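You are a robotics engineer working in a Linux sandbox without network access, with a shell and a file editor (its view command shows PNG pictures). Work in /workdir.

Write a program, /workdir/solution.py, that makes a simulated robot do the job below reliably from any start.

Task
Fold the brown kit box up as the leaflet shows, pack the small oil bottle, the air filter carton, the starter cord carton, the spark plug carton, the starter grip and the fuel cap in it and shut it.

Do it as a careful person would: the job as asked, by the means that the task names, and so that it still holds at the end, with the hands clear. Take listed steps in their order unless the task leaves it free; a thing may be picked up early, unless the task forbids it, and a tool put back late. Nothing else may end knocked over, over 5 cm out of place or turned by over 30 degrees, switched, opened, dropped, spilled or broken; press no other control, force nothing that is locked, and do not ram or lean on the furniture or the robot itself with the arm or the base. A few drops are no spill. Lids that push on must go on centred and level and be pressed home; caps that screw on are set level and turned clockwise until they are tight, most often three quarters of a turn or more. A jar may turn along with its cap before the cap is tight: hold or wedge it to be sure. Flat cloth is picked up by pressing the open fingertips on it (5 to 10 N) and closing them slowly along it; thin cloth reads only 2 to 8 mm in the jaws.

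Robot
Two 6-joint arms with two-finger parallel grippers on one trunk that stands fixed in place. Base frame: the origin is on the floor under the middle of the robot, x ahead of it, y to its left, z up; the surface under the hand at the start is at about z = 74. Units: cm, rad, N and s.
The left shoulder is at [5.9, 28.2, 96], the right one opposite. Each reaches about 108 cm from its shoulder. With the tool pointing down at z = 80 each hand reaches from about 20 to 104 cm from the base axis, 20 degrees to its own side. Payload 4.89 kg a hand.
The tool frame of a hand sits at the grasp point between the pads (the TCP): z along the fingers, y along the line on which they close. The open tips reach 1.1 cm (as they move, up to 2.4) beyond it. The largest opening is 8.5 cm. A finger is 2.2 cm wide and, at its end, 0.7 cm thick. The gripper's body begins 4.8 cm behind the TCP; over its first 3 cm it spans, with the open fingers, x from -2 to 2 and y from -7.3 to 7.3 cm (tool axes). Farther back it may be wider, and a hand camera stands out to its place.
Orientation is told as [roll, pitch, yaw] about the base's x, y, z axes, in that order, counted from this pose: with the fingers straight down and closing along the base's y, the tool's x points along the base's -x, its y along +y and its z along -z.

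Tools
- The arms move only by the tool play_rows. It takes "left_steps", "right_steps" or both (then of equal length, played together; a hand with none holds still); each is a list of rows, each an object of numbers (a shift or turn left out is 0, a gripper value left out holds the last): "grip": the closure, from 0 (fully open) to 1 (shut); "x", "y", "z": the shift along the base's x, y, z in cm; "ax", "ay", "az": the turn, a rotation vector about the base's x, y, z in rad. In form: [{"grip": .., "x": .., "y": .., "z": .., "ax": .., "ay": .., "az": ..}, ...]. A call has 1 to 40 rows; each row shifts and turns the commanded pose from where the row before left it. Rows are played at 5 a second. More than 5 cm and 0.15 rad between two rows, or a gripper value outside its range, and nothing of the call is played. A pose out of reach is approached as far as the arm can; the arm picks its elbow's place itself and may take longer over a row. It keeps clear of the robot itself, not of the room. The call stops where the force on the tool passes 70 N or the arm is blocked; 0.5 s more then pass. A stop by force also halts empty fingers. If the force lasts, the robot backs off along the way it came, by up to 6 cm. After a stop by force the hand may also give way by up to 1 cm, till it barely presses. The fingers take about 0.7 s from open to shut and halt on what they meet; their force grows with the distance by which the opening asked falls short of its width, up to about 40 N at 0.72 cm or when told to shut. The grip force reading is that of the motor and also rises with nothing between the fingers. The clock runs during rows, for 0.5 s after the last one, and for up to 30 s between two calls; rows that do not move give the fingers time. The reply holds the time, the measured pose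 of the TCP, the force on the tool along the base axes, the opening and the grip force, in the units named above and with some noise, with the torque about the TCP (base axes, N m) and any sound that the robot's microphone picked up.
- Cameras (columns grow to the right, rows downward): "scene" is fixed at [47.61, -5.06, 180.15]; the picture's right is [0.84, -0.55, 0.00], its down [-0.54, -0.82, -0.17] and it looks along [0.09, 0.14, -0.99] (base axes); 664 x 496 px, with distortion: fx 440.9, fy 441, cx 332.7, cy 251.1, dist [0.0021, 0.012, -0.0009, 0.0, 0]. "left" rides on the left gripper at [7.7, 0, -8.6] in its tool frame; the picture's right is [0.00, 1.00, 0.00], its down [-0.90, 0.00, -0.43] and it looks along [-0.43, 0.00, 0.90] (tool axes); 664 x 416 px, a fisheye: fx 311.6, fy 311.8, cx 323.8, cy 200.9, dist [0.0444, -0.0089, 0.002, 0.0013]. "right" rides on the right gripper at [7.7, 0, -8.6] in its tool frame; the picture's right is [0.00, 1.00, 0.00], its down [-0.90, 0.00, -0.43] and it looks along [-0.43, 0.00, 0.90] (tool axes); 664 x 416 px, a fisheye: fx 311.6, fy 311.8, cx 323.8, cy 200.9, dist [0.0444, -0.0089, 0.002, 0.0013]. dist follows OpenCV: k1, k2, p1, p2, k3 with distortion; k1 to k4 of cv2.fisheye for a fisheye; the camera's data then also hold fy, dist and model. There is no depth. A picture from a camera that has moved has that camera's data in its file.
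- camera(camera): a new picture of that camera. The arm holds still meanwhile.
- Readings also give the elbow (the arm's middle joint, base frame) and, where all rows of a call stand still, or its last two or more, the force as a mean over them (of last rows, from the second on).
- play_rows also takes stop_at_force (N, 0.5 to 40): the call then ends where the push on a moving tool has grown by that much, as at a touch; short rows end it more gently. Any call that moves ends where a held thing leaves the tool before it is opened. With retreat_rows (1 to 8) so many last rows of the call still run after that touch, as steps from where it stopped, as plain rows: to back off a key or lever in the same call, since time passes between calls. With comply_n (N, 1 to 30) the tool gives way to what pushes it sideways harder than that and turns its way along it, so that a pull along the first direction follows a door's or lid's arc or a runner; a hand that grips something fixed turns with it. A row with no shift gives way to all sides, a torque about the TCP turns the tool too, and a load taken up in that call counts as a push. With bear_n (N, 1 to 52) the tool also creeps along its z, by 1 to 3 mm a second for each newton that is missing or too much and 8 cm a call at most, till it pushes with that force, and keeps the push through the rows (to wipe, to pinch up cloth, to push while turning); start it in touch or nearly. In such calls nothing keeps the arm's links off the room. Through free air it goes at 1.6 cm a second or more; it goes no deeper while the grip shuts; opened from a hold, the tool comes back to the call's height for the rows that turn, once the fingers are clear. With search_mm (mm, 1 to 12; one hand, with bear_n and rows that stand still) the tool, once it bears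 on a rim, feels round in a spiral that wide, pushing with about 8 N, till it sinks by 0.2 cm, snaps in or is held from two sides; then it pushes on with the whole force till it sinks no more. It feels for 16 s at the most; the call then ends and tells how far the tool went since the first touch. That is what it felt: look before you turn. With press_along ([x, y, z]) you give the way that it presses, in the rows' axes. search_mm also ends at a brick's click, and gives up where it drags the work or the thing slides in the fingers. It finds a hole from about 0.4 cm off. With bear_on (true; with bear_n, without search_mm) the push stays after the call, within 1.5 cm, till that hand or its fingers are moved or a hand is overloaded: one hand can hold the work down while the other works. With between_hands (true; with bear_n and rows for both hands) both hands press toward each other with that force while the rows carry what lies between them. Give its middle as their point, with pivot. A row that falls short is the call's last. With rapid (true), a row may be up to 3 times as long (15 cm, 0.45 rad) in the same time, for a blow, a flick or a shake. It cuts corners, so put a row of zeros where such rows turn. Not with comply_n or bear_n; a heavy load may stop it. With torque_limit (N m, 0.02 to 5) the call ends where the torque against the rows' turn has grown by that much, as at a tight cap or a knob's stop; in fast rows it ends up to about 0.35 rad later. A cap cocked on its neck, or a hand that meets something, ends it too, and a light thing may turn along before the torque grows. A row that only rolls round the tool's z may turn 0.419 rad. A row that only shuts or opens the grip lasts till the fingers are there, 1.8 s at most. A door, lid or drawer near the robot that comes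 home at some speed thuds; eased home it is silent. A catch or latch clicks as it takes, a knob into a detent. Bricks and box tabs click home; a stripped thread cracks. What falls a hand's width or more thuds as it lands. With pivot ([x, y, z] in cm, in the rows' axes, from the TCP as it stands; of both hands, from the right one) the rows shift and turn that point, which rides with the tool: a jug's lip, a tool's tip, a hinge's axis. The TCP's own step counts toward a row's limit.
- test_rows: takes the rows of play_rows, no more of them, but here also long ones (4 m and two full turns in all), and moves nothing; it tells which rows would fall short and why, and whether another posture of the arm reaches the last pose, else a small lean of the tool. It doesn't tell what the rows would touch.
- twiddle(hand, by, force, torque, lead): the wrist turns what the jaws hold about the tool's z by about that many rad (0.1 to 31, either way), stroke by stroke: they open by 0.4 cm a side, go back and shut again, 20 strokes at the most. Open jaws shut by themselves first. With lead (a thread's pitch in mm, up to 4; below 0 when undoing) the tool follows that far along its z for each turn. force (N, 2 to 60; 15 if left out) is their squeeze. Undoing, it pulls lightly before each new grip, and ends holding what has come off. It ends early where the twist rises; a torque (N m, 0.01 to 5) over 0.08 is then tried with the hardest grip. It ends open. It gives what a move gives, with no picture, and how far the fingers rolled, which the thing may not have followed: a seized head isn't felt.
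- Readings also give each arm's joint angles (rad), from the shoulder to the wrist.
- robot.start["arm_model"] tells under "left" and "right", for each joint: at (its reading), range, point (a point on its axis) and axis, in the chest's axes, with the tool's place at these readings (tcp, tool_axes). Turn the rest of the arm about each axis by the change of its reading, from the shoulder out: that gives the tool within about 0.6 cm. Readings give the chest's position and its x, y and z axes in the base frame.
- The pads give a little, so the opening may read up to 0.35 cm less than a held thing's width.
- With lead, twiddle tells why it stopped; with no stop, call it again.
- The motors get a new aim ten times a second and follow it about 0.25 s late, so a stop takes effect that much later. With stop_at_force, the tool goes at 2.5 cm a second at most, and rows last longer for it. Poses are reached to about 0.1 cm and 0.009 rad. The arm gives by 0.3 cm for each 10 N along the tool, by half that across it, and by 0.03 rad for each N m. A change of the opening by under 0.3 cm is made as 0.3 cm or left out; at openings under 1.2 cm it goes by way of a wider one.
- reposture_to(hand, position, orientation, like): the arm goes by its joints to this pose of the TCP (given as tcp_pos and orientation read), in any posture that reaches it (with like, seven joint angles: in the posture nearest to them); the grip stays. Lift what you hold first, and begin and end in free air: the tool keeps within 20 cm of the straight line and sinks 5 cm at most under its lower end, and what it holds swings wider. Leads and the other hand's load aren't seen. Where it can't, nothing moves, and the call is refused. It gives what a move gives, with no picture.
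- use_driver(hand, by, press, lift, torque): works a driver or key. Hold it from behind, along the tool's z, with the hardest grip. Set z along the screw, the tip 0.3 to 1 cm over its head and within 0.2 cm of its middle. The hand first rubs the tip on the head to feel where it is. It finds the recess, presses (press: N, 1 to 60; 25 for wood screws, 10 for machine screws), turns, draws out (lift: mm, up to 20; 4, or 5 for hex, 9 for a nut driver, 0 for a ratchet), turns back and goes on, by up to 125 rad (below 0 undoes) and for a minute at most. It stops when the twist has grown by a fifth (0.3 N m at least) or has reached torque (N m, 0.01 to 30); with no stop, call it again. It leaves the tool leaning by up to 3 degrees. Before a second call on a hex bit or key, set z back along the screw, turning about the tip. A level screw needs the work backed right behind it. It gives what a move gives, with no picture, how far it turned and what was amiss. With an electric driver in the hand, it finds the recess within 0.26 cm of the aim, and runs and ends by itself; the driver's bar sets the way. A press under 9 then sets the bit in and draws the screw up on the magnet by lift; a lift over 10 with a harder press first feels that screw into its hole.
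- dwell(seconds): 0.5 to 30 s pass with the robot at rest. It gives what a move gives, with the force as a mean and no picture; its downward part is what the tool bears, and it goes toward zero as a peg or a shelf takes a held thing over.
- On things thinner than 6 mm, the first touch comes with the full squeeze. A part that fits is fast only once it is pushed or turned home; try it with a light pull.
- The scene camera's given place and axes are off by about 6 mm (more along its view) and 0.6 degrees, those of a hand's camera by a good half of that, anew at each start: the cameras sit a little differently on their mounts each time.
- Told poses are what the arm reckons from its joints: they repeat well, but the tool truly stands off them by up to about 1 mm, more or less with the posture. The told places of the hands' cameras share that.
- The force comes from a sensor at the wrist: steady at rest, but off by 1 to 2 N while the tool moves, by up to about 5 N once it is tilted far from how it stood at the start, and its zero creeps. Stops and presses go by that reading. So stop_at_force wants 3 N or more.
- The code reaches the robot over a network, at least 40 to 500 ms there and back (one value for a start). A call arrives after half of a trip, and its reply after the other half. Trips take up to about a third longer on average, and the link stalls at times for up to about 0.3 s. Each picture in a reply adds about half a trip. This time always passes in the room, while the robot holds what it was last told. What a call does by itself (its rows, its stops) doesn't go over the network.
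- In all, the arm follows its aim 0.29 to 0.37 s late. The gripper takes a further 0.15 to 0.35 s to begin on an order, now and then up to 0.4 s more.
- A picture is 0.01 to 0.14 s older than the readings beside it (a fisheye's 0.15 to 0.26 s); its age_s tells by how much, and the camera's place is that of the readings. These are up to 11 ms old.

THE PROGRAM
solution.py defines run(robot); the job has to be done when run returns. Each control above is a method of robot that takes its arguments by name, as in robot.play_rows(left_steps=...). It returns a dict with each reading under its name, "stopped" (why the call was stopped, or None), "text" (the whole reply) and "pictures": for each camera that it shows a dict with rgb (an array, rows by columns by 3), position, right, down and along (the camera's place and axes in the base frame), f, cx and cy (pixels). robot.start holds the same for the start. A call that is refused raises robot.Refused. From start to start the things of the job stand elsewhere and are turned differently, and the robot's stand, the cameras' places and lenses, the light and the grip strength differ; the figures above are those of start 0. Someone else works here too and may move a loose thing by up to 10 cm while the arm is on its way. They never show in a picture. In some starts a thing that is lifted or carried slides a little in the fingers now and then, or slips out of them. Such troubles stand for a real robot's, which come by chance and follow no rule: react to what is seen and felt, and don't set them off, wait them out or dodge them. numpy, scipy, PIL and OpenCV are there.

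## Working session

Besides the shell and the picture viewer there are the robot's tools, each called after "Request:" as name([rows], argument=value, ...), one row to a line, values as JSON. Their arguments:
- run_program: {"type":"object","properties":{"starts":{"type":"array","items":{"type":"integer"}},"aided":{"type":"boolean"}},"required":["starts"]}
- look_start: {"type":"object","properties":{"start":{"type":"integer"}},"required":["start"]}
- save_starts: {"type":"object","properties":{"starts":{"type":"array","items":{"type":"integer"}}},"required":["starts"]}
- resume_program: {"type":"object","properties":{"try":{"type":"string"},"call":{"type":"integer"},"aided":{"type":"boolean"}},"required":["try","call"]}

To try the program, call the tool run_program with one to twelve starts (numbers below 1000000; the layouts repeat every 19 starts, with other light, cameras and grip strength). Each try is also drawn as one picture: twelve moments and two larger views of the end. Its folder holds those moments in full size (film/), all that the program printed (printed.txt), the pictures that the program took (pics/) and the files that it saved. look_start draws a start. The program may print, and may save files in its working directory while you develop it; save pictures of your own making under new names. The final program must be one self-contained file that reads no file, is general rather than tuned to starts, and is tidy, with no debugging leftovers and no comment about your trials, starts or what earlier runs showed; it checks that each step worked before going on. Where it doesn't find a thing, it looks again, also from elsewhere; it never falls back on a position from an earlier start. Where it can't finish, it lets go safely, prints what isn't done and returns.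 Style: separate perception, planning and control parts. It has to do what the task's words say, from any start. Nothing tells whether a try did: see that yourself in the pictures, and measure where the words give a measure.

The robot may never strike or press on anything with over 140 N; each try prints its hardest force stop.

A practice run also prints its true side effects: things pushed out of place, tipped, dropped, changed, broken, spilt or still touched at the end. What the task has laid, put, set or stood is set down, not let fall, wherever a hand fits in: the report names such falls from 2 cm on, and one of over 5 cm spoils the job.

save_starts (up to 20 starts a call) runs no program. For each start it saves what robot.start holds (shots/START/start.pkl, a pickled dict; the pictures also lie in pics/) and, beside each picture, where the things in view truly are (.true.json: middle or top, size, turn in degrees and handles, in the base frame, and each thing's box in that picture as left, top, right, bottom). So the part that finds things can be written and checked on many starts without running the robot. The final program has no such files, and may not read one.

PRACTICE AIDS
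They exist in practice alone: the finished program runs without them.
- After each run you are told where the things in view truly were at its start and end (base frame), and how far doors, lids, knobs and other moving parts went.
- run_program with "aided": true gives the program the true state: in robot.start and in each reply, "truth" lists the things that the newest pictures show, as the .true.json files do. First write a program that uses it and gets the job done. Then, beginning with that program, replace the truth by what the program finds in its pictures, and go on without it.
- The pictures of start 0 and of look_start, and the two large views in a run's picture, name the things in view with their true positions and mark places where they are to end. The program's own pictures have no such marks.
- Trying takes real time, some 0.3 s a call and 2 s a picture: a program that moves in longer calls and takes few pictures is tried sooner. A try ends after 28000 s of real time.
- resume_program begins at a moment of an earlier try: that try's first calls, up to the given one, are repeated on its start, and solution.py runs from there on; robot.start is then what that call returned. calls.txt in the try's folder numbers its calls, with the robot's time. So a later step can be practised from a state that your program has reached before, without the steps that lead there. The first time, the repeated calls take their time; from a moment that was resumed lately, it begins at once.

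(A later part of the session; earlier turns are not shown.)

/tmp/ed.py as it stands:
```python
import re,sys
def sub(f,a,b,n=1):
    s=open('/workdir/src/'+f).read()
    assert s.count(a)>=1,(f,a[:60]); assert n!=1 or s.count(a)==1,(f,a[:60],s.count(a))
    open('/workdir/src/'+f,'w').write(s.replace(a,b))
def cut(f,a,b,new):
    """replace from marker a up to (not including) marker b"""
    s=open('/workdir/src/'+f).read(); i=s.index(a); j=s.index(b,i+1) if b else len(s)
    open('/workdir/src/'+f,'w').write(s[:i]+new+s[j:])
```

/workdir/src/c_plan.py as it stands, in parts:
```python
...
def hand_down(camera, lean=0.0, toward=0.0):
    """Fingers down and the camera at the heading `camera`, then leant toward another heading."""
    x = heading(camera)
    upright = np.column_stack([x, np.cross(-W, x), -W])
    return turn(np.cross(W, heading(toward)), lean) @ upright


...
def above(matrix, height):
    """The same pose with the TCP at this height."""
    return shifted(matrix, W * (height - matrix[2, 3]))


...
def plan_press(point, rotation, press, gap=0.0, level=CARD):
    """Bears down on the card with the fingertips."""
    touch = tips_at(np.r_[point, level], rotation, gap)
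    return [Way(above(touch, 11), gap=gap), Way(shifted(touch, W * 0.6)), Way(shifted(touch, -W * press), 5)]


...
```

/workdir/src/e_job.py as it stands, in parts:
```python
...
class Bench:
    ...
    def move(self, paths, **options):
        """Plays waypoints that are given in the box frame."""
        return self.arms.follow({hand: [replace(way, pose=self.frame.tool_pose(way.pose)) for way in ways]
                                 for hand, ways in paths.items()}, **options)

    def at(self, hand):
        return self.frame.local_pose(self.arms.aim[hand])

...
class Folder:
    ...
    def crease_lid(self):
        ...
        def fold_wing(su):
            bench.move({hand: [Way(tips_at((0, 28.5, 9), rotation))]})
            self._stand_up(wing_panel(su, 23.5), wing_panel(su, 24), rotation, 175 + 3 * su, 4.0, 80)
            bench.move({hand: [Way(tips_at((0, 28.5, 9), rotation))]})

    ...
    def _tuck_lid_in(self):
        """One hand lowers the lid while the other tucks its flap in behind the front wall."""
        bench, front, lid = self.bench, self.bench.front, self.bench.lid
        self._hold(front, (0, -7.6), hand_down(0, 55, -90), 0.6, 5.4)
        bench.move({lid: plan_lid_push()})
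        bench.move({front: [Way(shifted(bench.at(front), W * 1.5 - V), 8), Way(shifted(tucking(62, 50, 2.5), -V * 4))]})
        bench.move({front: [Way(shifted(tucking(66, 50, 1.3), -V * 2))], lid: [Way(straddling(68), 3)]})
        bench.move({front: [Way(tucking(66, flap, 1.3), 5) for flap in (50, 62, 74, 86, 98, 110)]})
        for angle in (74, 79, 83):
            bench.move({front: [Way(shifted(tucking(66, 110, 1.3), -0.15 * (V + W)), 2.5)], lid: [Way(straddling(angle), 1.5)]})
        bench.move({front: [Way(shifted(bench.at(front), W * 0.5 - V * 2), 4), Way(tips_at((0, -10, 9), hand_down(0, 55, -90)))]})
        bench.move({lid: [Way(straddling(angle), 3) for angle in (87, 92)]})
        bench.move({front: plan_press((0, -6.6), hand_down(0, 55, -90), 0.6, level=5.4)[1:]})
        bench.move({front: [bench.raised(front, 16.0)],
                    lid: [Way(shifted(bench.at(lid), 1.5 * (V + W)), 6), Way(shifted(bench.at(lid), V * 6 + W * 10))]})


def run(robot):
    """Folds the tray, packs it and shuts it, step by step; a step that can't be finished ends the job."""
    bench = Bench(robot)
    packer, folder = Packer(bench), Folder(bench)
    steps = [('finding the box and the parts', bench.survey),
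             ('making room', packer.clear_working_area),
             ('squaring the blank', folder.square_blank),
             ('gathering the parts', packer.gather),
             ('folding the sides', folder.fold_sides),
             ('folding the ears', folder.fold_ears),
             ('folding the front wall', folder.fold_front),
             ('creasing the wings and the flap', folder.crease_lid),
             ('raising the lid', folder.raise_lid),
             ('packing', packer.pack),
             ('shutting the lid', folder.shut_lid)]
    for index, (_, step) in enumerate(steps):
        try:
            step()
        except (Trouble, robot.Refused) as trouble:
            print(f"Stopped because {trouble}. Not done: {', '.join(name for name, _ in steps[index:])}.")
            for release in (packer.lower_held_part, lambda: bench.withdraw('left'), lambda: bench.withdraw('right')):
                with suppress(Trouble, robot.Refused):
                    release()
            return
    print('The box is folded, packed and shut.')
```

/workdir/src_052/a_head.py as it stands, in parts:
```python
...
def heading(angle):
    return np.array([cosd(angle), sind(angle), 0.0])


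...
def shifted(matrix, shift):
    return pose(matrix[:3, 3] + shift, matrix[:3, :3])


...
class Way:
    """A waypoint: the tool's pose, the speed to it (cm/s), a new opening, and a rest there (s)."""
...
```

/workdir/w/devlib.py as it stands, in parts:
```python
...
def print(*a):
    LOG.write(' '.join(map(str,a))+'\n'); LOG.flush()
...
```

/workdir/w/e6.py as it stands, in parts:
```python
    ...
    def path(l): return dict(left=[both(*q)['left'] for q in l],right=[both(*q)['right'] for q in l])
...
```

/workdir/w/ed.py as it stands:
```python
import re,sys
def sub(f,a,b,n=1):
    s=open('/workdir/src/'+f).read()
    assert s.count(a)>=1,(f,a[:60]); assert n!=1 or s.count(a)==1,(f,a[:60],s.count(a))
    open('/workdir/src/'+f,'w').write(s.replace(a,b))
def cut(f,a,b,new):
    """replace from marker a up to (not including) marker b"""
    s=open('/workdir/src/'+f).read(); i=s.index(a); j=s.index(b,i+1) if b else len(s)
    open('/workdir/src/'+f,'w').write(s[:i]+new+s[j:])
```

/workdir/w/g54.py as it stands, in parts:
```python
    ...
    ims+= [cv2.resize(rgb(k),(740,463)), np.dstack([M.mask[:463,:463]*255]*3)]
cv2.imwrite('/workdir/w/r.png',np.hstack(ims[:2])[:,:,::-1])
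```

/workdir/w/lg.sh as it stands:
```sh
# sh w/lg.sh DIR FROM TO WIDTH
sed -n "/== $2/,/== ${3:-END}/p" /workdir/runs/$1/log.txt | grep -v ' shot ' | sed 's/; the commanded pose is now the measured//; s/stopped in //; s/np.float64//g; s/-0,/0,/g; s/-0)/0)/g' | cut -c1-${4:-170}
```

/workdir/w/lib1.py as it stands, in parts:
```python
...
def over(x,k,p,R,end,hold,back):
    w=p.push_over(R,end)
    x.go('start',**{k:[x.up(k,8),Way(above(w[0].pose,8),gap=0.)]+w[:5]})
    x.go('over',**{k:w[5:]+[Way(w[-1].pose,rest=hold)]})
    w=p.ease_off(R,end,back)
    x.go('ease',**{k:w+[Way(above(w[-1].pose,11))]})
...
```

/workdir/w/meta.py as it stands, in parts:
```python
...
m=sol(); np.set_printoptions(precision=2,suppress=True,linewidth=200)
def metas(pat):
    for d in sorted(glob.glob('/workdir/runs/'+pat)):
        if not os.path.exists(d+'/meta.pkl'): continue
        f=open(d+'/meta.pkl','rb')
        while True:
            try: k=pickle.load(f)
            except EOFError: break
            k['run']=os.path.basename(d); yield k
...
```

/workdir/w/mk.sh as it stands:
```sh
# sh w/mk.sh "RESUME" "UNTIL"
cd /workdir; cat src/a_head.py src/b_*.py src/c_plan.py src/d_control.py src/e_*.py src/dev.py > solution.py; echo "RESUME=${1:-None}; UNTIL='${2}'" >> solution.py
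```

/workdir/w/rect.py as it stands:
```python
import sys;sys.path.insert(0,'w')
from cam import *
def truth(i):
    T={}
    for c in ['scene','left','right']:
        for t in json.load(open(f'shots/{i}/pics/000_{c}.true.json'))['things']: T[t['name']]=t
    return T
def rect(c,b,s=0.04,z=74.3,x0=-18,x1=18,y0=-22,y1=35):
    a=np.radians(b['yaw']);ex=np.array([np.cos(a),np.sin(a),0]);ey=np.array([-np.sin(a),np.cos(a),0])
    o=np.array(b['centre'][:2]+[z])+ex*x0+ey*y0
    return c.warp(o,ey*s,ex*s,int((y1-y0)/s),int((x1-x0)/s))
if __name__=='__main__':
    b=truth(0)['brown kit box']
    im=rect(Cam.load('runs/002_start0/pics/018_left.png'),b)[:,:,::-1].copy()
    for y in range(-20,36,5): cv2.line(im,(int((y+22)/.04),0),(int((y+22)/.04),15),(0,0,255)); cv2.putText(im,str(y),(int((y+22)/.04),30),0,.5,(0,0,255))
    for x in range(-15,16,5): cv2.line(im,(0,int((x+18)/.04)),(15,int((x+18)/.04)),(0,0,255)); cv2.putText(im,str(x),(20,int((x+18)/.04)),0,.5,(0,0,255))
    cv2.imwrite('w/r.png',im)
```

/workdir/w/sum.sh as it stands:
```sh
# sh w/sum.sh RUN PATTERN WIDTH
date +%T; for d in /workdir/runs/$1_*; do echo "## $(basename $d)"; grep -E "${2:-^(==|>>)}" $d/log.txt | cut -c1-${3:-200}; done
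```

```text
truly, parts that move: brown kit box right back ear turns from 90 (shut) to 0 (open) degrees: 0 at the start, -56 to 158.4 on the way, 89.6 at the end; brown kit box inner wall turns from 90 (shut) to 0 (open) degrees: -0 at the start, -0 to 110.2 on the way, 89.1 at the end; brown kit box right lid wing turns from 90 (shut) to 0 (open) degrees: 0 at the start, 0 to 172 on the way, 99.4 at the end; brown kit box wall top turns from 90 (shut) to 0 (open) degrees: -0 at the start, -0.3 to 97.3 on the way, 90.4 at the end; brown kit box front wall turns from 90 (shut) to 0 (open) degrees: -0 at the start, -0.1 to 90.5 on the way, 89.5 at the end; brown kit box right side turns from 90 (shut) to 0 (open) degrees: 0 at the start, 0 to 154.2 on the way, 89.3 at the end; brown kit box right front ear turns from 90 (shut) to 0 (open) degrees: -0 at the start, -56.1 to 157.5 on the way, 89.6 at the end; brown kit box lid turns from 90 (shut) to 0 (open) degrees: 0 at the start, -0.3 to 91.1 on the way, 91.1 at the end
The box is folded, packed and shut.

start 69: the program ran to its end; ended at 676 s after 262 calls; force stops 0; side effects: none; picture: runs/053_start69/film.png
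truly, at the start (base frame, cm): brown kit box middle [55.9, 17.7, 74.1], turned -165.0 degrees; small oil bottle middle [58.7, -26.5, 75.0], turned 90.0 degrees; brown kit box inside top [56.0, 17.5, 74.3], turned -165.0 degrees; air filter carton middle [77.1, 50.1, 75.0], turned 8.0 degrees; starter cord carton middle [74.3, 40.7, 75.0], turned 178.0 degrees; spark plug carton middle [46.7, 41.9, 75.1], turned -114.0 degrees; starter grip middle [44.7, -20.3, 74.9], turned -130.0 degrees; fuel cap middle [72.1, -25.6, 75.0], turned 19.0 degrees; brown kit box right lid wing middle [49.6, -6.0, 74.1], turned to 0.0 degrees (shut 90.0, open 0.0); brown kit box lid middle [61.3, -2.5, 74.1], turned to 0.0 degrees (shut 90.0, open 0.0); brown kit box lid flap middle [63.8, -11.9, 74.1], turned to 0.0 degrees (shut 90.0, open 0.0); brown kit box right back ear middle [45.9, 4.0, 74.1], turned to 0.0 degrees (shut 90.0, open 0.0); brown kit box back wall middle [58.7, 7.3, 74.1], turned to -0.0 degrees (shut 90.0, open 0.0); brown kit box left lid wing middle [73.1, 0.3, 74.1], turned to 0.0 degrees (shut 90.0, open 0.0); brown kit box inner wall middle [51.7, 33.6, 74.1], turned to -0.0 degrees (shut 90.0, open 0.0); brown kit box wall top middle [52.4, 30.9, 74.1], turned to -0.0 degrees (shut 90.0, open 0.0)
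truly, at the end (base frame, cm): brown kit box middle [53.2, 6.3, 74.1], turned -179.0 degrees; brown kit box inside top [53.2, 6.1, 74.3], turned -179.0 degrees; brown kit box wall top middle [53.1, 14.1, 79.2], turned to 90.9 degrees (shut 90.0, open 0.0); brown kit box lid middle [53.2, 5.8, 79.1], turned to 91.4 degrees (shut 90.0, open 0.0); brown kit box front wall middle [53.1, 14.4, 76.7], turned to 89.4 degrees (shut 90.0, open 0.0); brown kit box inner wall middle [53.1, 13.7, 76.7], turned to 88.3 degrees (shut 90.0, open 0.0); brown kit box lid flap middle [53.1, 13.4, 76.8], turned to 88.7 degrees (shut 90.0, open 0.0); brown kit box back wall middle [53.2, -1.9, 76.7], turned to 90.0 degrees (shut 90.0, open 0.0); brown kit box left side middle [63.8, 6.4, 76.7], turned to 89.8 degrees (shut 90.0, open 0.0); brown kit box right side middle [42.5, 6.2, 76.7], turned to 89.4 degrees (shut 90.0, open 0.0); box leaflet middle [93.5, 17.7, 87.3], turned -77.0 degrees
truly, parts that move: brown kit box right lid wing turns from 90 (shut) to 0 (open) degrees: 0 at the start, 0 to 172 on the way, 99 at the end; brown kit box lid turns from 90 (shut) to 0 (open) degrees: 0 at the start, -0.3 to 91.4 on the way, 91.4 at the end; brown kit box lid flap turns from 90 (shut) to 0 (open) degrees: 0 at the start, 0 to 120.8 on the way, 88.7 at the end; brown kit box right back ear turns from 90 (shut) to 0 (open) degrees: 0 at the start, -35.9 to 157.5 on the way, 89.6 at the end; brown kit box back wall turns from 90 (shut) to 0 (open) degrees: -0 at the start, -0.1 to 90.5 on the way, 90 at the end; brown kit box left lid wing turns from 90 (shut) to 0 (open) degrees: 0 at the start, 0 to 166.4 on the way, 96.1 at the end; brown kit box inner wall turns from 90 (shut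) to 0 (open) degrees: -0 at the start, -0.7 to 109 on the way, 88.3 at the end; brown kit box wall top turns from 90 (shut) to 0 (open) degrees: -0 at the start, -0 to 97.6 on the way, 90.9 at the end
The box is folded, packed and shut.

start 70: the program ran to its end; ended at 640 s after 237 calls; force stops 0; side effects: none; picture: runs/053_start70/film.png
truly, at the start (base frame, cm): brown kit box middle [55.4, 10.7, 74.1], turned 169.0 degrees; small oil bottle middle [66.2, -25.4, 75.0], turned -119.0 degrees; brown kit box inside top [55.3, 10.6, 74.3], turned 169.0 degrees; air filter carton middle [61.3, 36.6, 75.0], turned 173.0 degrees; starter cord carton middle [78.8, 43.3, 75.0], turned 60.0 degrees; spark plug carton middle [51.5, 37.2, 75.1], turned 164.0 degrees; starter grip middle [82.2, -32.2, 74.9], turned -67.0 degrees; fuel cap middle [57.7, -36.4, 75.0], turned 24.0 degrees; brown kit box inner wall middle [58.7, 26.9, 74.1], turned to -0.0 degrees (shut 90.0, open 0.0); brown kit box wall top middle [58.1, 24.1, 74.1], turned to -0.0 degrees (shut 90.0, open 0.0); brown kit box front wall middle [57.5, 21.3, 74.1], turned to -0.0 degrees (shut 90.0, open 0.0); brown kit box left front ear middle [70.5, 18.7, 74.1], turned to -0.0 degrees (shut 90.0, open 0.0); brown kit box left lid wing middle [63.1, -12.5, 74.1], turned to 0.0 degrees (shut 90.0, open 0.0); brown kit box right front ear middle [44.6, 23.9, 74.1], turned to -0.0 degrees (shut 90.0, open 0.0); brown kit box lid flap middle [49.3, -19.3, 74.1], turned to 0.0 degrees (shut 90.0, open 0.0); brown kit box left side middle [68.3, 8.1, 74.1], turned to 0.0 degrees (shut 90.0, open 0.0)
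truly, at the end (base frame, cm): brown kit box middle [52.9, 7.8, 74.1], turned -179.0 degrees; brown kit box wall top middle [52.8, 15.7, 79.3], turned to 90.1 degrees (shut 90.0, open 0.0); brown kit box lid flap middle [52.8, 14.9, 77.6], turned to 88.7 degrees (shut 90.0, open 0.0); brown kit box lid middle [53.0, 7.1, 79.5], turned to 90.7 degrees (shut 90.0, open 0.0); brown kit box front wall middle [52.8, 16.0, 76.7], turned to 89.4 degrees (shut 90.0, open 0.0); brown kit box inner wall middle [52.8, 15.3, 76.7], turned to 89.1 degrees (shut 90.0, open 0.0); brown kit box right lid wing middle [43.0, 7.3, 77.6], turned to 98.0 degrees (shut 90.0, open 0.0); brown kit box back wall middle [53.1, -0.4, 76.7], turned to 87.4 degrees (shut 90.0, open 0.0); brown kit box right side middle [42.3, 7.6, 76.7], turned to 89.3 degrees (shut 90.0, open 0.0); brown kit box left side middle [63.6, 8.1, 76.7], turned to 90.0 degrees (shut 90.0, open 0.0); box leaflet middle [88.9, 2.2, 87.3], turned -97.0 degrees
truly, parts that move: brown kit box inner wall turns from 90 (shut) to 0 (open) degrees: -0 at the start, -0 to 109.1 on the way, 89.1 at the end; brown kit box wall top turns from 90 (shut) to 0 (open) degrees: -0 at the start, -0 to 97.6 on the way, 90.1 at the end; brown kit box front wall turns from 90 (shut) to 0 (open) degrees: -0 at the start, -0.1 to 90.4 on the way, 89.4 at the end; brown kit box left front ear turns from 90 (shut) to 0 (open) degrees: -0 at the start, -61.3 to 159.1 on the way, 89.6 at the end; brown kit box left lid wing turns from 90 (shut) to 0 (open) degrees: 0 at the start, 0 to 167.2 on the way, 96.8 at the end; brown kit box right front ear turns from 90 (shut) to 0 (open) degrees: -0 at the start, -44.9 to 159.4 on the way, 89.6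 at the end; brown kit box lid flap turns from 90 (shut) to 0 (open) degrees: 0 at the start, 0 to 124.8 on the way, 88.7 at the end; brown kit box left side turns from 90 (shut) to 0 (open) degrees: 0 at the start, 0 to 155.8 on the way, 90 at the end
The box is folded, packed and shut.
```

```bash
cd /workdir; for s in 70 66 56; do sh w/lg.sh 053_start$s shut_lid parts 200; done; sh w/sum.sh 053 '^== parts' 170 | grep parts
```

```text
== shut_lid call 217 t 595 err(0.1,0.0,0.4) iw=89 wt=90 fw=89 lfe=90 llw=97 rfe=90 lf=49 ls=90 lbe=90 rs=89 bw=34 rlw=99 rbe=89
#218  601s L(-0.1,-9.6,7.9) F(-1,-2,-3) g0.0/26 
#219  602s L(-0.1,-9.6,7.0) F(1,-2,7) g0.0/26 
>> hold 0.6 [-1.8  0.2 10. ]
#220  611s R(-0.0,6.3,8.2) F(-1,2,3) g8.4/1 lid=48 bw=90
#221  612s R(-0.0,5.9,7.2) F(0,2,3) g8.4/2 lid=59
#222  615s L(0.0,-13.9,10.6) F(-1,0,-2) g0.0/26 rbe=90
#223  616s L(-0.0,-12.7,10.5) F(0,-1,-1) g0.0/26 R(-0.0,5.6,6.8) F(0,2,2) g8.4/1 lid=65 box=(52.9, 7.8, 74.1, -179.0, 0)
#224  618s L(-0.0,-7.5,8.0) F(0,-8,-1) g0.0/26 lf=110 lid=71 bw=85 rbe=89 lbe=89 box=(52.9, 7.7, 74.1, -179.0, 0)
#225  621s L(-0.0,-7.6,7.9) F(0,-4,-2) g0.0/26 R(0.0,5.4,6.5) F(0,3,1) g8.5/1 !! row 2 (right hand): the held thing left the tool  lf=118 lid=75 bw=86 box=(52.9, 7.9, 74.1, -179.0, 0)
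#226  623s L(-0.0,-7.6,7.9) F(0,-4,-2) g0.0/26 R(0.0,5.4,6.5) F(0,3,1) g8.5/0 !! row 1 (right hand): the held thing left the tool  lf=116
#227  624s L(-0.0,-7.6,7.8) F(-1,-4,-3) g0.0/26 R(0.0,5.4,6.5) F(0,3,4) g8.6/2 
#228  625s L(-0.0,-7.6,7.8) F(-1,-5,-5) g0.0/26 R(-0.0,5.1,6.4) F(2,3,8) g8.6/4 lf=120 lid=78
#229  626s L(-0.0,-7.6,7.7) F(-1,-5,-7) g0.0/25 R(-0.1,5.0,6.3) F(3,4,12) g8.6/3 lf=125 lid=79 box=(52.9, 7.8, 74.1, -179.0, 0)
#230  628s L(-0.0,-10.0,9.1) F(0,-1,-3) g0.0/25 !! row 5 (right hand): the held thing left the tool  bw=88 lid=84 lf=93 lbe=90
#231  630s L(-0.0,-11.9,11.0) F(-1,-1,-4) g0.0/26 R(0.0,5.0,5.8) F(-1,3,2) g8.3/1 
#232  631s R(-0.0,4.8,5.1) F(-1,3,2) g8.3/1 bw=90 lid=90 rbe=90 lf=90
#233  633s L(-0.0,-8.6,7.2) F(3,-1,13) g0.0/26 fw=90
#234  635s L(-0.0,-8.6,16.0) F(-1,-2,-4) g0.0/26 R(-0.0,10.7,14.9) F(0,1,-1) g8.2/0 lf=89 bw=87 fw=89 lid=91 rbe=89
#235  639s L(-0.0,-9.0,27.9) F(0,-1,0) g8.5/0 R(-0.1,19.5,28.1) F(-1,1,-1) g8.5/0 rlw=98
>> sharpen True err(-0.0,-0.0,0.5) [0.95]
== END t 639 iw=89 wt=90 fw=89 lfe=90 llw=97 rfe=90 lf=89 ls=90 box=(52.9, 7.8, 74.1, -179.0, 0) lbe=90 lid=91 rs=89 bw=87 rlw=98 rbe=89
== parts oil[-4.8, 3.2, 1.3] filt[5.9, 2.8, 1.3] cord[-5.9, -2.7, 1.3] plug[1.7, -1.9, 1.4] star[6.0, -3.3, 1.2] fuel[-2.1, -2.4, 1.3]
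== shut_lid call 230 t 572 err(0.0,-0.0,-0.0) rlw=98 rbe=88 lf=49 bw=34 iw=90 rs=89 wt=89 fw=89 rfe=90 lfe=90 llw=96 lbe=87 ls=90
#231  577s L(-0.1,-9.7,8.1) F(-1,0,0) g0.0/23 
#232  578s L(-0.1,-9.7,7.1) F(0,0,6) g0.0/23 
>> hold 0.6 [-1.1 -0.1  6.3]
#233  586s R(0.0,6.3,8.2) F(-2,-1,5) g8.3/1 lid=48 bw=90 rbe=90 box=(68.0, 3.4, 74.1, 180.0, 0)
#234  588s R(0.0,6.0,7.2) F(-1,-1,4) g8.3/1 lid=60
#235  590s L(-0.1,-14.0,10.8) F(-1,0,0) g0.0/23 lbe=90
#236  590s L(-0.1,-12.8,10.6) F(-1,0,0) g0.0/23 R(0.1,5.6,6.8) F(-1,0,4) g8.3/1 lid=66 box=(68.0, 3.5, 74.1, 180.0, 0)
#237  592s L(-0.1,-7.5,8.1) F(-2,-4,0) g0.0/22 lf=111 lid=71 bw=85 rbe=89 lbe=89
#238  594s L(-0.1,-7.6,8.0) F(-1,-3,-2) g0.0/22 R(0.0,5.4,6.6) F(1,3,9) g8.5/5 lf=113 lid=74 bw=86
#239  595s L(-0.0,-7.6,7.9) F(-1,-4,-3) g0.0/22 R(-0.0,5.3,6.4) F(1,2,11) g8.5/7 lf=116 lid=77
#240  596s L(-0.0,-7.6,7.8) F(-1,-4,-6) g0.0/22 R(-0.1,5.1,6.3) F(1,4,13) g8.6/10 lf=122 lid=79
#241  598s L(-0.0,-10.0,9.0) F(-1,0,0) g0.0/22 !! row 4 (right hand): the held thing left the tool  lf=94 lid=82 bw=89 rbe=90 lbe=90 box=(68.0, 3.6, 74.1, 180.0, 0)
#242  600s L(0.0,-12.0,11.0) F(-1,0,0) g0.0/22 R(-0.0,5.0,5.8) F(0,1,4) g8.3/1 
#243  600s R(-0.0,4.8,5.1) F(0,1,3) g8.3/1 bw=90 lid=90 lf=90
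#244  602s L(0.0,-8.5,7.2) F(2,1,14) g0.0/22 
#245  604s L(0.0,-8.5,16.0) F(-1,-1,0) g0.0/22 R(0.1,10.7,14.9) F(-1,0,0) g8.2/0 bw=87 lf=88 lid=91 rbe=89 lbe=89
#246  608s L(-0.0,-9.0,27.9) F(0,0,0) g8.5/0 R(-0.0,19.5,28.0) F(-1,1,0) g8.5/0 rlw=97
>> sharpen True err(0.1,0.0,-0.1) [0.86]
== END t 608 rlw=97 rbe=89 lid=91 lf=88 bw=87 iw=90 rs=89 wt=89 box=(68.0, 3.6, 74.1, 180.0, 0) fw=89 rfe=90 lfe=90 llw=96 lbe=89 ls=90
== parts oil[-4.6, 3.3, 1.3] filt[6.2, 2.6, 1.3] cord[-5.9, -2.8, 1.3] plug[1.7, -2.1, 1.4] star[6.1, -3.1, 1.2] fuel[-1.8, -2.3, 1.3]
== shut_lid call 214 t 547 err(-0.1,0.1,-0.4) iw=89 wt=90 fw=89 lf=49 rlw=99 rfe=90 lfe=90 llw=96 rs=89 bw=35 ls=90 rbe=88 lbe=88
#215  552s L(-0.1,-9.6,8.0) F(-1,1,0) g0.0/17 
#216  553s L(-0.1,-9.7,7.1) F(2,1,10) g0.0/17 
>> hold 0.6 [-2.4 -0.5 10.7]
#217  562s R(0.0,6.4,8.2) F(2,-1,3) g8.3/2 lid=47 bw=90 lf=48
#218  563s R(-0.0,5.9,7.1) F(3,-1,2) g8.3/2 lid=59 lbe=90
#219  565s L(-0.1,-14.0,10.7) F(0,1,-1) g0.0/17 rbe=90
#220  566s L(-0.1,-12.8,10.5) F(0,0,0) g0.0/17 R(-0.0,5.7,6.8) F(3,-1,3) g8.3/1 lid=65
#221  568s L(-0.1,-7.6,8.0) F(0,-5,-1) g0.0/17 lf=109 lid=70 bw=85 lbe=89 rbe=89
#222  569s L(-0.1,-7.7,7.7) F(-1,-5,-5) g0.0/17 R(-0.1,5.4,7.0) F(6,2,12) g8.6/5 lf=108 lid=71
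#223  570s L(-0.1,-7.7,7.8) F(0,-3,-4) g0.0/18 R(-0.1,5.2,6.4) F(2,2,10) g8.6/3 lf=114 lid=77 bw=86
#224  571s L(-0.0,-7.7,7.7) F(0,-4,-5) g0.0/17 R(-0.0,5.1,6.3) F(3,3,11) g8.5/2 lf=119 lid=79
#225  573s L(-0.2,-9.7,8.6) F(0,1,-1) g0.0/17 !! row 4 (right hand): the held thing left the tool  lf=92 lid=83 bw=87
#226  575s L(-0.0,-12.0,10.9) F(0,1,0) g0.0/17 R(-0.0,4.9,5.8) F(1,0,3) g8.5/1 lid=84
#227  576s R(-0.0,4.7,5.0) F(1,0,3) g8.4/1 bw=90 lid=90 lbe=90 rbe=90 lf=90
#228  578s L(0.0,-8.6,7.3) F(3,1,15) g0.0/17 wt=91 lf=89 fw=90
#229  579s L(0.0,-8.6,16.0) F(0,1,-1) g0.0/18 R(0.0,10.7,14.9) F(2,-1,0) g8.3/0 wt=90 fw=89 lid=91
#230  583s L(0.0,-8.9,28.0) F(0,0,-2) g8.5/0 R(0.0,19.5,28.0) F(0,0,0) g8.3/0 
>> sharpen True err(-0.1,0.1,-0.4) [0.99]
== END t 583 iw=89 wt=90 fw=89 lf=89 lid=91 rlw=99 rfe=90 lfe=90 box=(63.7, 6.4, 74.1, 179.0, 0) llw=96 rs=89 bw=90 ls=90 rbe=90 lbe=90
== parts oil[-4.8, 3.4, 1.3] filt[6.1, 2.6, 1.3] cord[-6.2, -2.8, 1.3] plug[1.5, -2.1, 1.4] star[6.0, -3.2, 1.2] fuel[-2.2, -2.1, 1.3]
== parts oil[-4.9, 3.2, 1.3] filt[6.1, 2.7, 1.3] cord[-6.0, -2.8, 1.3] plug[1.6, -2.1, 1.4] star[6.1, -2.9, 1.2] fuel[-2.0, -2.3, 1.3]
== parts oil[-4.8, 3.4, 1.3] filt[6.1, 2.6, 1.3] cord[-6.2, -2.8, 1.3] plug[1.5, -2.1, 1.4] star[6.0, -3.2, 1.2] fuel[-2.2, -2.1, 1.3]
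== parts oil[-4.8, 3.3, 1.3] filt[6.1, 2.7, 1.3] cord[-6.2, -2.8, 1.3] plug[1.5, -2.0, 1.4] star[6.0, -2.8, 1.2] fuel[-2.0, -2.2, 1.3]
== parts oil[-4.9, 3.1, 1.3] filt[6.0, 2.6, 1.3] cord[-6.0, -2.9, 1.3] plug[1.6, -2.1, 1.4] star[6.0, -3.1, 1.2] fuel[-2.0, -2.2, 1.3]
== parts oil[-4.9, 3.4, 1.3] filt[5.9, 2.7, 1.3] cord[-6.2, -2.8, 1.3] plug[1.3, -2.1, 1.4] star[5.8, -2.8, 1.2] fuel[-2.0, -2.1, 1.3]
== parts oil[-4.7, 3.5, 1.3] filt[5.9, 2.8, 1.3] cord[-6.1, -2.7, 1.3] plug[1.5, -2.1, 1.4] star[6.0, -3.0, 1.2] fuel[-1.9, -2.1, 1.3]
== parts oil[-4.7, 3.4, 1.3] filt[6.3, 2.9, 1.3] cord[-5.9, -2.8, 1.3] plug[1.7, -2.0, 1.4] star[6.2, -3.0, 1.2] fuel[-2.0, -2.1, 1.3]
== parts oil[-4.6, 3.3, 1.3] filt[6.2, 2.6, 1.3] cord[-5.9, -2.8, 1.3] plug[1.7, -2.1, 1.4] star[6.1, -3.1, 1.2] fuel[-1.8, -2.3, 1.3]
== parts oil[-4.7, 3.4, 1.3] filt[6.1, 2.7, 1.3] cord[-6.0, -2.8, 1.3] plug[1.6, -2.0, 1.4] star[6.0, -2.9, 1.2] fuel[-2.1, -2.2, 1.3]
== parts oil[-4.7, 3.4, 1.3] filt[6.1, 2.7, 1.3] cord[-6.1, -2.9, 1.3] plug[1.6, -2.1, 1.4] star[5.8, -3.2, 1.2] fuel[-2.0, -2.2, 1.3]
== parts oil[-4.6, 3.5, 1.3] filt[6.2, 2.8, 1.3] cord[-5.9, -2.8, 1.3] plug[1.7, -2.0, 1.4] star[6.2, -2.9, 1.2] fuel[-1.9, -2.2, 1.3]
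== parts oil[-4.8, 3.2, 1.3] filt[5.9, 2.8, 1.3] cord[-5.9, -2.7, 1.3] plug[1.7, -1.9, 1.4] star[6.0, -3.3, 1.2] fuel[-2.1, -2.4, 1.3]
```

View /workdir/runs/053_start70/film.png

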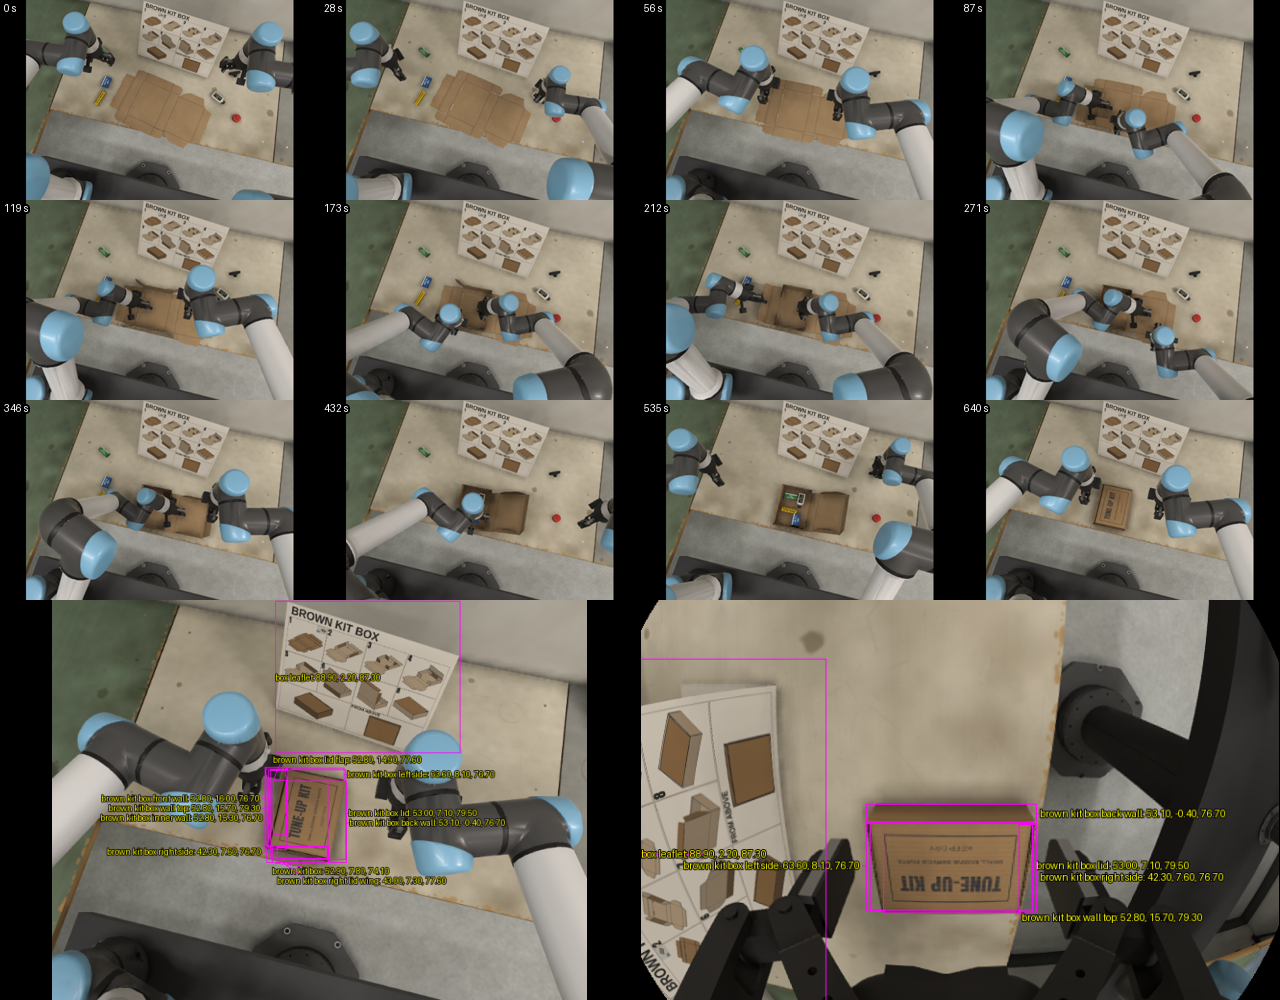

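```bash
cd /workdir; python - <<'E'
import sys; sys.path.insert(0,'/workdir/w')
from ed import *
cut('e_job.py','''        bench.move({front: plan_press((0, -6.6)''','\n\ndef run(',
'''        over, pressed = plan_press((0, -6.6), hand_down(0, 55, -90), 0.6, level=5.4)[1:]
        bench.move({front: [over, pressed]})
        bench.move({front: [over], lid: [Way(shifted(bench.at(lid), 1.5 * (V + W)), 6), Way(shifted(bench.at(lid), V * 6 + W * 10))]})
        bench.move({front: [replace(pressed, rest=1.0), replace(over, speed=3.0), Way(above(over.pose, 16.0))]})
''')
sub('e_job.py','rotation, 175 + 3 * su, 4.0, 80)','rotation, 172, 4.0, 80)')
E
sh w/mk.sh "('053_start70','shut_lid')"; grep -h '== shut_lid\|== crease_lid' runs/053_start70/log.txt runs/053_start66/log.txt | cut -c1-60
```

```text
== crease_lid call 85 t 251 err(0.1,-0.0,0.2) iw=89 wt=90 fw
== shut_lid call 217 t 595 err(0.1,0.0,0.4) iw=89 wt=90 fw=8
== crease_lid call 98 t 257 err(0.3,-0.2,0.3) rbe=88 iw=90 r
== shut_lid call 230 t 572 err(0.0,-0.0,-0.0) rlw=98 rbe=88 
```

Request:
resume_program(try="053_start70", call=217, aided=true)

```text
start 70: the program ran to its end; ended at 641 s after 19 calls; force stops 0; side effects: none; picture: runs/054_start70/film.png
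truly, at the start (base frame, cm): brown kit box middle [55.4, 10.7, 74.1], turned 169.0 degrees; small oil bottle middle [66.2, -25.4, 75.0], turned -119.0 degrees; brown kit box inside top [55.3, 10.6, 74.3], turned 169.0 degrees; air filter carton middle [61.3, 36.6, 75.0], turned 173.0 degrees; starter cord carton middle [78.8, 43.3, 75.0], turned 60.0 degrees; spark plug carton middle [51.5, 37.2, 75.1], turned 164.0 degrees; starter grip middle [82.2, -32.2, 74.9], turned -67.0 degrees; fuel cap middle [57.7, -36.4, 75.0], turned 24.0 degrees; brown kit box inner wall middle [58.7, 26.9, 74.1], turned to -0.0 degrees (shut 90.0, open 0.0); brown kit box wall top middle [58.1, 24.1, 74.1], turned to -0.0 degrees (shut 90.0, open 0.0); brown kit box front wall middle [57.5, 21.3, 74.1], turned to -0.0 degrees (shut 90.0, open 0.0); brown kit box left front ear middle [70.5, 18.7, 74.1], turned to -0.0 degrees (shut 90.0, open 0.0); brown kit box left lid wing middle [63.1, -12.5, 74.1], turned to 0.0 degrees (shut 90.0, open 0.0); brown kit box right front ear middle [44.6, 23.9, 74.1], turned to -0.0 degrees (shut 90.0, open 0.0); brown kit box lid flap middle [49.3, -19.3, 74.1], turned to 0.0 degrees (shut 90.0, open 0.0); brown kit box left side middle [68.3, 8.1, 74.1], turned to 0.0 degrees (shut 90.0, open 0.0)
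truly, at the end (base frame, cm): brown kit box middle [52.9, 7.7, 74.1], turned -179.0 degrees; brown kit box wall top middle [52.7, 15.6, 79.3], turned to 90.1 degrees (shut 90.0, open 0.0); brown kit box lid middle [52.9, 7.0, 79.3], turned to 92.0 degrees (shut 90.0, open 0.0); brown kit box lid flap middle [52.7, 14.8, 77.3], turned to 87.6 degrees (shut 90.0, open 0.0); brown kit box front wall middle [52.7, 15.9, 76.7], turned to 89.4 degrees (shut 90.0, open 0.0); brown kit box inner wall middle [52.7, 15.2, 76.7], turned to 89.1 degrees (shut 90.0, open 0.0); brown kit box back wall middle [53.1, -0.5, 76.7], turned to 87.5 degrees (shut 90.0, open 0.0); brown kit box right lid wing middle [43.0, 7.2, 77.4], turned to 98.3 degrees (shut 90.0, open 0.0); brown kit box right side middle [42.2, 7.5, 76.7], turned to 89.3 degrees (shut 90.0, open 0.0); brown kit box left side middle [63.5, 8.0, 76.7], turned to 90.0 degrees (shut 90.0, open 0.0); box leaflet middle [88.9, 2.2, 87.3], turned -97.0 degrees
truly, parts that move: brown kit box inner wall turns from 90 (shut) to 0 (open) degrees: -0 at the start, -0 to 109.1 on the way, 89.1 at the end; brown kit box wall top turns from 90 (shut) to 0 (open) degrees: -0 at the start, -0 to 97.6 on the way, 90.1 at the end; brown kit box front wall turns from 90 (shut) to 0 (open) degrees: -0 at the start, -0.1 to 90.4 on the way, 89.4 at the end; brown kit box left front ear turns from 90 (shut) to 0 (open) degrees: -0 at the start, -61.3 to 159.1 on the way, 89.6 at the end; brown kit box left lid wing turns from 90 (shut) to 0 (open) degrees: 0 at the start, 0 to 167.2 on the way, 96.8 at the end; brown kit box right front ear turns from 90 (shut) to 0 (open) degrees: -0 at the start, -44.9 to 159.4 on the way, 89.6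 at the end; brown kit box lid flap turns from 90 (shut) to 0 (open) degrees: 0 at the start, 0 to 124.8 on the way, 87.6 at the end; brown kit box left side turns from 90 (shut) to 0 (open) degrees: 0 at the start, 0 to 155.8 on the way, 90 at the end
The box is folded, packed and shut.
```

```bash
cd /workdir; cat w/fake2.py; cat w/fake.py | head -120; ls shots | wc -l; head -c 600 w/starts.txt
```

```text
import sys,types,os; sys.path.insert(0,'/workdir/w')
from fake import *
os.chdir('/workdir')
src=''.join(open('src/'+f).read() for f in sorted(os.listdir('src')) if f[1]=='_')
for i in map(int,sys.argv[1:]):
    m=types.ModuleType('sol'); sys.modules['sol']=m; exec(src,m.__dict__); T=truth(i); f=Fake(i,False); b=T['brown kit box']; B=[]
    m.DBG=m.INHAND=lambda *a:None; m.View=lambda *a:None; m.fit_box=m.learn_colours=lambda *a,**k:None
    m.support=lambda *a:1.; m.card_share=lambda *a:0.; m.Arms.clicks=property(lambda s:f.n,lambda s,v:None)
    m.find_table_edge=lambda v:b['centre'][0]-21; m.search_box=lambda *a:m.BoxFrame(*b['centre'][:2],b['yaw']+90)
    i0=m.Bench.__init__
    def init(s,r): i0(s,r); B.append(s)
    m.Bench.__init__=init; m.is_packed=lambda *a:True
    def fp(v,p,*a):
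        t=T['small oil bottle' if p is m.BOTTLE else p.name]; return B[0].parts.get(p) or m.Found(*t['centre'][:2],t['yaw'],1.)
    m.find_part=fp; m.Arms.GIVE=0; rng=np.random.default_rng(0)
    m.Arms.force=lambda s,h:np.array([0,0,30+100.*f.n]); m.Arms.gap=lambda s,h:f.g[h]+.6 if f.g[h]>.1 else .5
    if os.environ.get('PATCH'): exec(os.environ['PATCH'])
    pr=f.play_rows; out=[]
    def play(**kw):
        import traceback
        r=pr(**kw); c,e=f.worst[-1]; j7=max(abs(a.q[5]) for a in f.arm.values())
        if c<float(os.environ.get("C",4.5)) or e>.1 or j7>2.9: out.append('%s:c%.1f%s%s'%('/'.join(f'{k.name[-9:]}{k.lineno}' for k in traceback.extract_stack()[2:-1] if k.name not in('follow','move','<lambda>','<genexpr>','_attempt')),c,' reach%.1f'%e if e>.1 else '',' j7 %.2f'%j7 if j7>2.9 else ''))
        return r
    f.play_rows=play; m.print=lambda *a:out.append(a[0][:60]); m.run(f); print(i,'calls',f.n,'t',round(f.t),out,flush=True)
"""dry run: python w/fake.py START  -> reach and clearance of solution.py's calls"""
import sys,pickle,json,os,numpy as np
sys.path.insert(0,'/workdir/w')
from kin import Arm,clear,Rot
from rect import truth
class Fake:
    class Refused(Exception): pass
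    def __init__(s,i,verbose=True):
        s.start=pickle.load(open(f'/workdir/shots/{i}/start.pkl','rb')); s.start['truth']=list(truth(i).values()); s.v=verbose
        s.arm={h:Arm(h) for h in('left','right')}; s.T={}; s.g={}; s.t=0; s.n=0; s.worst=[]
        for h in s.arm:
            T=np.eye(4);T[:3,3]=s.start[h+'_tcp_pos'];T[:3,:3]=Rot.from_euler('xyz',s.start[h+'_orientation']).as_matrix()@np.diag([-1,1,-1]);s.T[h]=T;s.g[h]=8.5;s.arm[h].ik(T)
    def reply(s):
        r=dict(t=s.t,stopped=None,text='',truth=s.start['truth'])
        for h in s.arm:
            r[h+'_tcp_pos']=s.T[h][:3,3].tolist(); r[h+'_orientation']=Rot.from_matrix(s.T[h][:3,:3]@np.diag([-1,1,-1])).as_euler('xyz').tolist(); r[h+'_contact_force']=[0,0,0]; r[h+'_finger_gap']=s.g[h]
        return r
    def play_rows(s,left_steps=None,right_steps=None,**kw):
        s.n+=1; S={h:r for h,r in(('left',left_steps),('right',right_steps)) if r}; N=len(next(iter(S.values()))); c=(99,);e=0;j7=0;low=99
        for k in range(N):
            for h,rows in S.items():
                r=rows[k]; d=np.array([r.get(a,0) for a in('x','y','z','ax','ay','az')]); assert np.linalg.norm(d[:3])<=5.001 and np.linalg.norm(d[3:])<=.1501,d
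                s.T[h][:3,3]+=d[:3]; s.T[h][:3,:3]=Rot.from_rotvec(d[3:]).as_matrix()@s.T[h][:3,:3]
                if 'grip' in r: s.g[h]=8.5*(1-r['grip'])
                e=max(e,s.arm[h].ik(s.T[h])); j7=max(j7,abs(s.arm[h].q[5]))
            B=[s.arm[h].balls(s.g[h]) for h in s.arm]; q=clear(*B); c=min(c,(round(q[0],1),k,tuple(map(int,q[1])))); low=min(low,min((b[:-8,2]-b[:-8,3]).min() for b in B)-74)
        s.t+=N*.2+.8; s.worst.append((c[0],e))
        if s.v and (c[0]<6 or e>.1 or j7>2.8 or low<1.5): print(f'call {s.n}: clear {c} reach {e:.1f} j7 {j7:.2f} low {low:.1f}')
        return s.reply()
    def dwell(s,seconds): s.n+=1; s.t+=seconds; return s.reply()
    def camera(s,camera): s.n+=1; return dict(pictures=s.start['pictures'],truth=s.start['truth'])
if __name__=='__main__':
    os.chdir('/workdir'); f=Fake(int(sys.argv[1])); src=open('solution.py').read().replace('raise RuntimeError','pass').replace('df>2','df>-2').replace("'log.txt'","'/tmp/log.txt'"); import types; m=types.ModuleType('sol'); sys.modules['sol']=m; exec(src,m.__dict__); m.run(f); print('calls',f.n,'time',f.t)
19
0 L [69.04, 28.07, 98.6] R [56.73, -18.76, 97.92] cam [ 47.61  -5.06 180.15] [-0.01, -0.0, 95.98]
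     brown kit box [68.6, 5.3, 74.1] [21.3, 16.3, 0.3] -144.0
     small oil bottle [61.6, -22.2, 75.0] [8.0, 3.6, 2.1] 160.0
     brown kit box inside [68.7, 5.2, 74.3] [18.6, 12.6] -144.0
     air filter carton [68.3, 42.8, 75.0] [5.8, 4.2, 2.0] -172.0
     starter cord carton [58.7, 36.1, 75.0] [6.6, 3.0, 2.0] 86.0
     spark plug carton [75.8, 30.7, 75.1] [8.0, 2.2, 2.2] 69.0
     starter grip [61.5, -40.6, 74.9] [6.2, 3.0, 1.8] 167.0
     fuel cap [52.4, -13.2, 75.0] [4.1, 4.1, 2.1] -36.0
1 L
```

```bash
cd /workdir; cat w/rect.py | head -30; cat > w/lay2.py <<'E'
import sys,glob,re,json,numpy as np,pickle
sys.path.insert(0,'/workdir/w')
from meta import *
names=['small oil bottle','air filter carton','starter cord carton','spark plug carton','starter grip','fuel cap']
seen={}
for d in sorted(glob.glob('/workdir/runs/04[56]_*')+glob.glob('/workdir/runs/05[123]_*')):
    s=int(d.split('start')[1])%19
    if s in seen: continue
    ks=[k for k in metas(d.split('/')[-1])]
    T=ks[5]['truth']; L=ks[-1]['truth'].get('box leaflet'); seen[s]=1
    e=ks[-1]['edge']; b=T['brown kit box']
    o=f"{s:2d} edge {e:.0f} box({b['centre'][0]-e:.0f},{b['centre'][1]:.0f},{b['yaw']:.0f}) "
    if L:
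        c=np.array(L['centre'][:2]); n=m.heading(L['yaw']+90)[:2]; t=m.heading(L['yaw'])[:2]
        o+=f"leaf({c[0]-e:.0f},{c[1]:.0f},{L['yaw']:.0f}) {L.get('size')} "
        w=L['size'][0]/2
        ds=[(np.hypot(max(abs((np.array(T[k]['centre'][:2])-c)@t)-w,0),(np.array(T[k]['centre'][:2])-c)@n),k.split()[-2]) for k in names if k in T]
        o+='near %.0f %s '%min(ds)
    P=np.array([T[k]['centre'][:2] for k in names if k in T])
    o+='x-e %.0f..%.0f |y| %.0f..%.0f reach %.0f spacing %.1f'%(P[:,0].min()-e,P[:,0].max()-e,abs(P[:,1]).min(),abs(P[:,1]).max(),max(np.hypot(p[0]-6,abs(p[1])-42) for p in P),min(np.linalg.norm(a-b) for i,a in enumerate(P) for b in P[:i]))
    print(o)
E
cd w; python lay2.py | sort -n
```

```text
import sys;sys.path.insert(0,'w')
from cam import *
def truth(i):
    T={}
    for c in ['scene','left','right']:
        for t in json.load(open(f'shots/{i}/pics/000_{c}.true.json'))['things']: T[t['name']]=t
    return T
def rect(c,b,s=0.04,z=74.3,x0=-18,x1=18,y0=-22,y1=35):
    a=np.radians(b['yaw']);ex=np.array([np.cos(a),np.sin(a),0]);ey=np.array([-np.sin(a),np.cos(a),0])
    o=np.array(b['centre'][:2]+[z])+ex*x0+ey*y0
    return c.warp(o,ey*s,ex*s,int((y1-y0)/s),int((x1-x0)/s))
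if __name__=='__main__':
    b=truth(0)['brown kit box']
    im=rect(Cam.load('runs/002_start0/pics/018_left.png'),b)[:,:,::-1].copy()
    for y in range(-20,36,5): cv2.line(im,(int((y+22)/.04),0),(int((y+22)/.04),15),(0,0,255)); cv2.putText(im,str(y),(int((y+22)/.04),30),0,.5,(0,0,255))
    for x in range(-15,16,5): cv2.line(im,(0,int((x+18)/.04)),(15,int((x+18)/.04)),(0,0,255)); cv2.putText(im,str(x),(20,int((x+18)/.04)),0,.5,(0,0,255))
    cv2.imwrite('w/r.png',im)
 0 edge 49 box(19,5,-144) x-e 3..27 |y| 13..43 reach 71 spacing 11.7
 1 edge 44 box(24,8,-176) leaf(56,1,-91) [42.0, 19.3, 26.5] near 14 fuel x-e 8..42 |y| 23..44 reach 82 spacing 10.0
 2 edge 45 box(22,12,145) leaf(55,6,-92) [42.0, 19.3, 26.5] near 16 starter x-e 5..46 |y| 22..49 reach 86 spacing 13.3
 3 edge 44 box(20,0,175) leaf(52,6,-106) [42.0, 19.3, 26.5] near 23 starter x-e 6..39 |y| 23..44 reach 77 spacing 11.4
 4 edge 40 box(25,8,-179) leaf(57,-10,-94) [42.0, 19.3, 26.5] near 15 starter x-e 9..42 |y| 28..42 reach 76 spacing 8.6
 5 edge 35 box(20,2,167) leaf(50,-3,-90) [42.0, 19.3, 26.5] near 15 cord x-e 4..38 |y| 26..41 reach 69 spacing 9.0
 6 edge 40 box(20,-9,-8) leaf(55,-11,-97) [42.0, 19.3, 26.5] near 14 fuel x-e 6..38 |y| 29..43 reach 73 spacing 12.2
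 7 edge 39 box(21,17,160) leaf(52,6,-83) [42.0, 19.3, 26.5] near 29 cord x-e 6..25 |y| 21..56 reach 62 spacing 9.3
 8 edge 44 box(25,9,175) leaf(53,-1,-103) [42.0, 19.3, 26.5] near 14 starter x-e 11..40 |y| 28..41 reach 79 spacing 7.5
 9 edge 55 box(21,3,-169) leaf(52,19,-70) [42.0, 19.3, 26.5] near 10 cord x-e 6..48 |y| 19..48 reach 97 spacing 12.0
10 edge 44 box(18,15,153) leaf(51,-2,-97) [42.0, 19.3, 26.5] near 20 starter x-e 13..34 |y| 9..49 reach 76 spacing 8.6
11 edge 39 box(23,-2,-162) x-e 6..36 |y| 19..44 reach 70 spacing 10.8
12 edge 40 box(16,18,-165) leaf(54,18,-77) [42.0, 19.3, 26.5] near 15 cord x-e 5..38 |y| 20..50 reach 72 spacing 9.8
13 edge 39 box(16,11,169) leaf(50,2,-97) [42.0, 19.3, 26.5] near 14 starter x-e 12..43 |y| 25..43 reach 77 spacing 9.8
14 edge 49 box(21,9,-177) leaf(54,-4,-92) [42.0, 19.3, 26.5] near 15 fuel x-e 5..39 |y| 22..48 reach 84 spacing 12.8
15 edge 35 box(21,-3,-168) leaf(50,0,-89) [42.0, 19.3, 26.5] near 28 cord x-e 6..30 |y| 27..43 reach 58 spacing 9.2
16 edge 49 box(25,-6,22) leaf(56,13,-84) [42.0, 19.3, 26.5] near 23 cord x-e 8..44 |y| 27..53 reach 89 spacing 11.5
17 edge 50 box(24,-6,-164) leaf(57,-1,-87) [42.0, 19.3, 26.5] near 14 plug x-e 5..47 |y| 24..49 reach 91 spacing 9.4
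18 edge 49 box(20,6,175) leaf(49,17,-90) [42.0, 19.3, 26.5] near 11 plug x-e 10..40 |y| 22..52 reach 84 spacing 13.2
```

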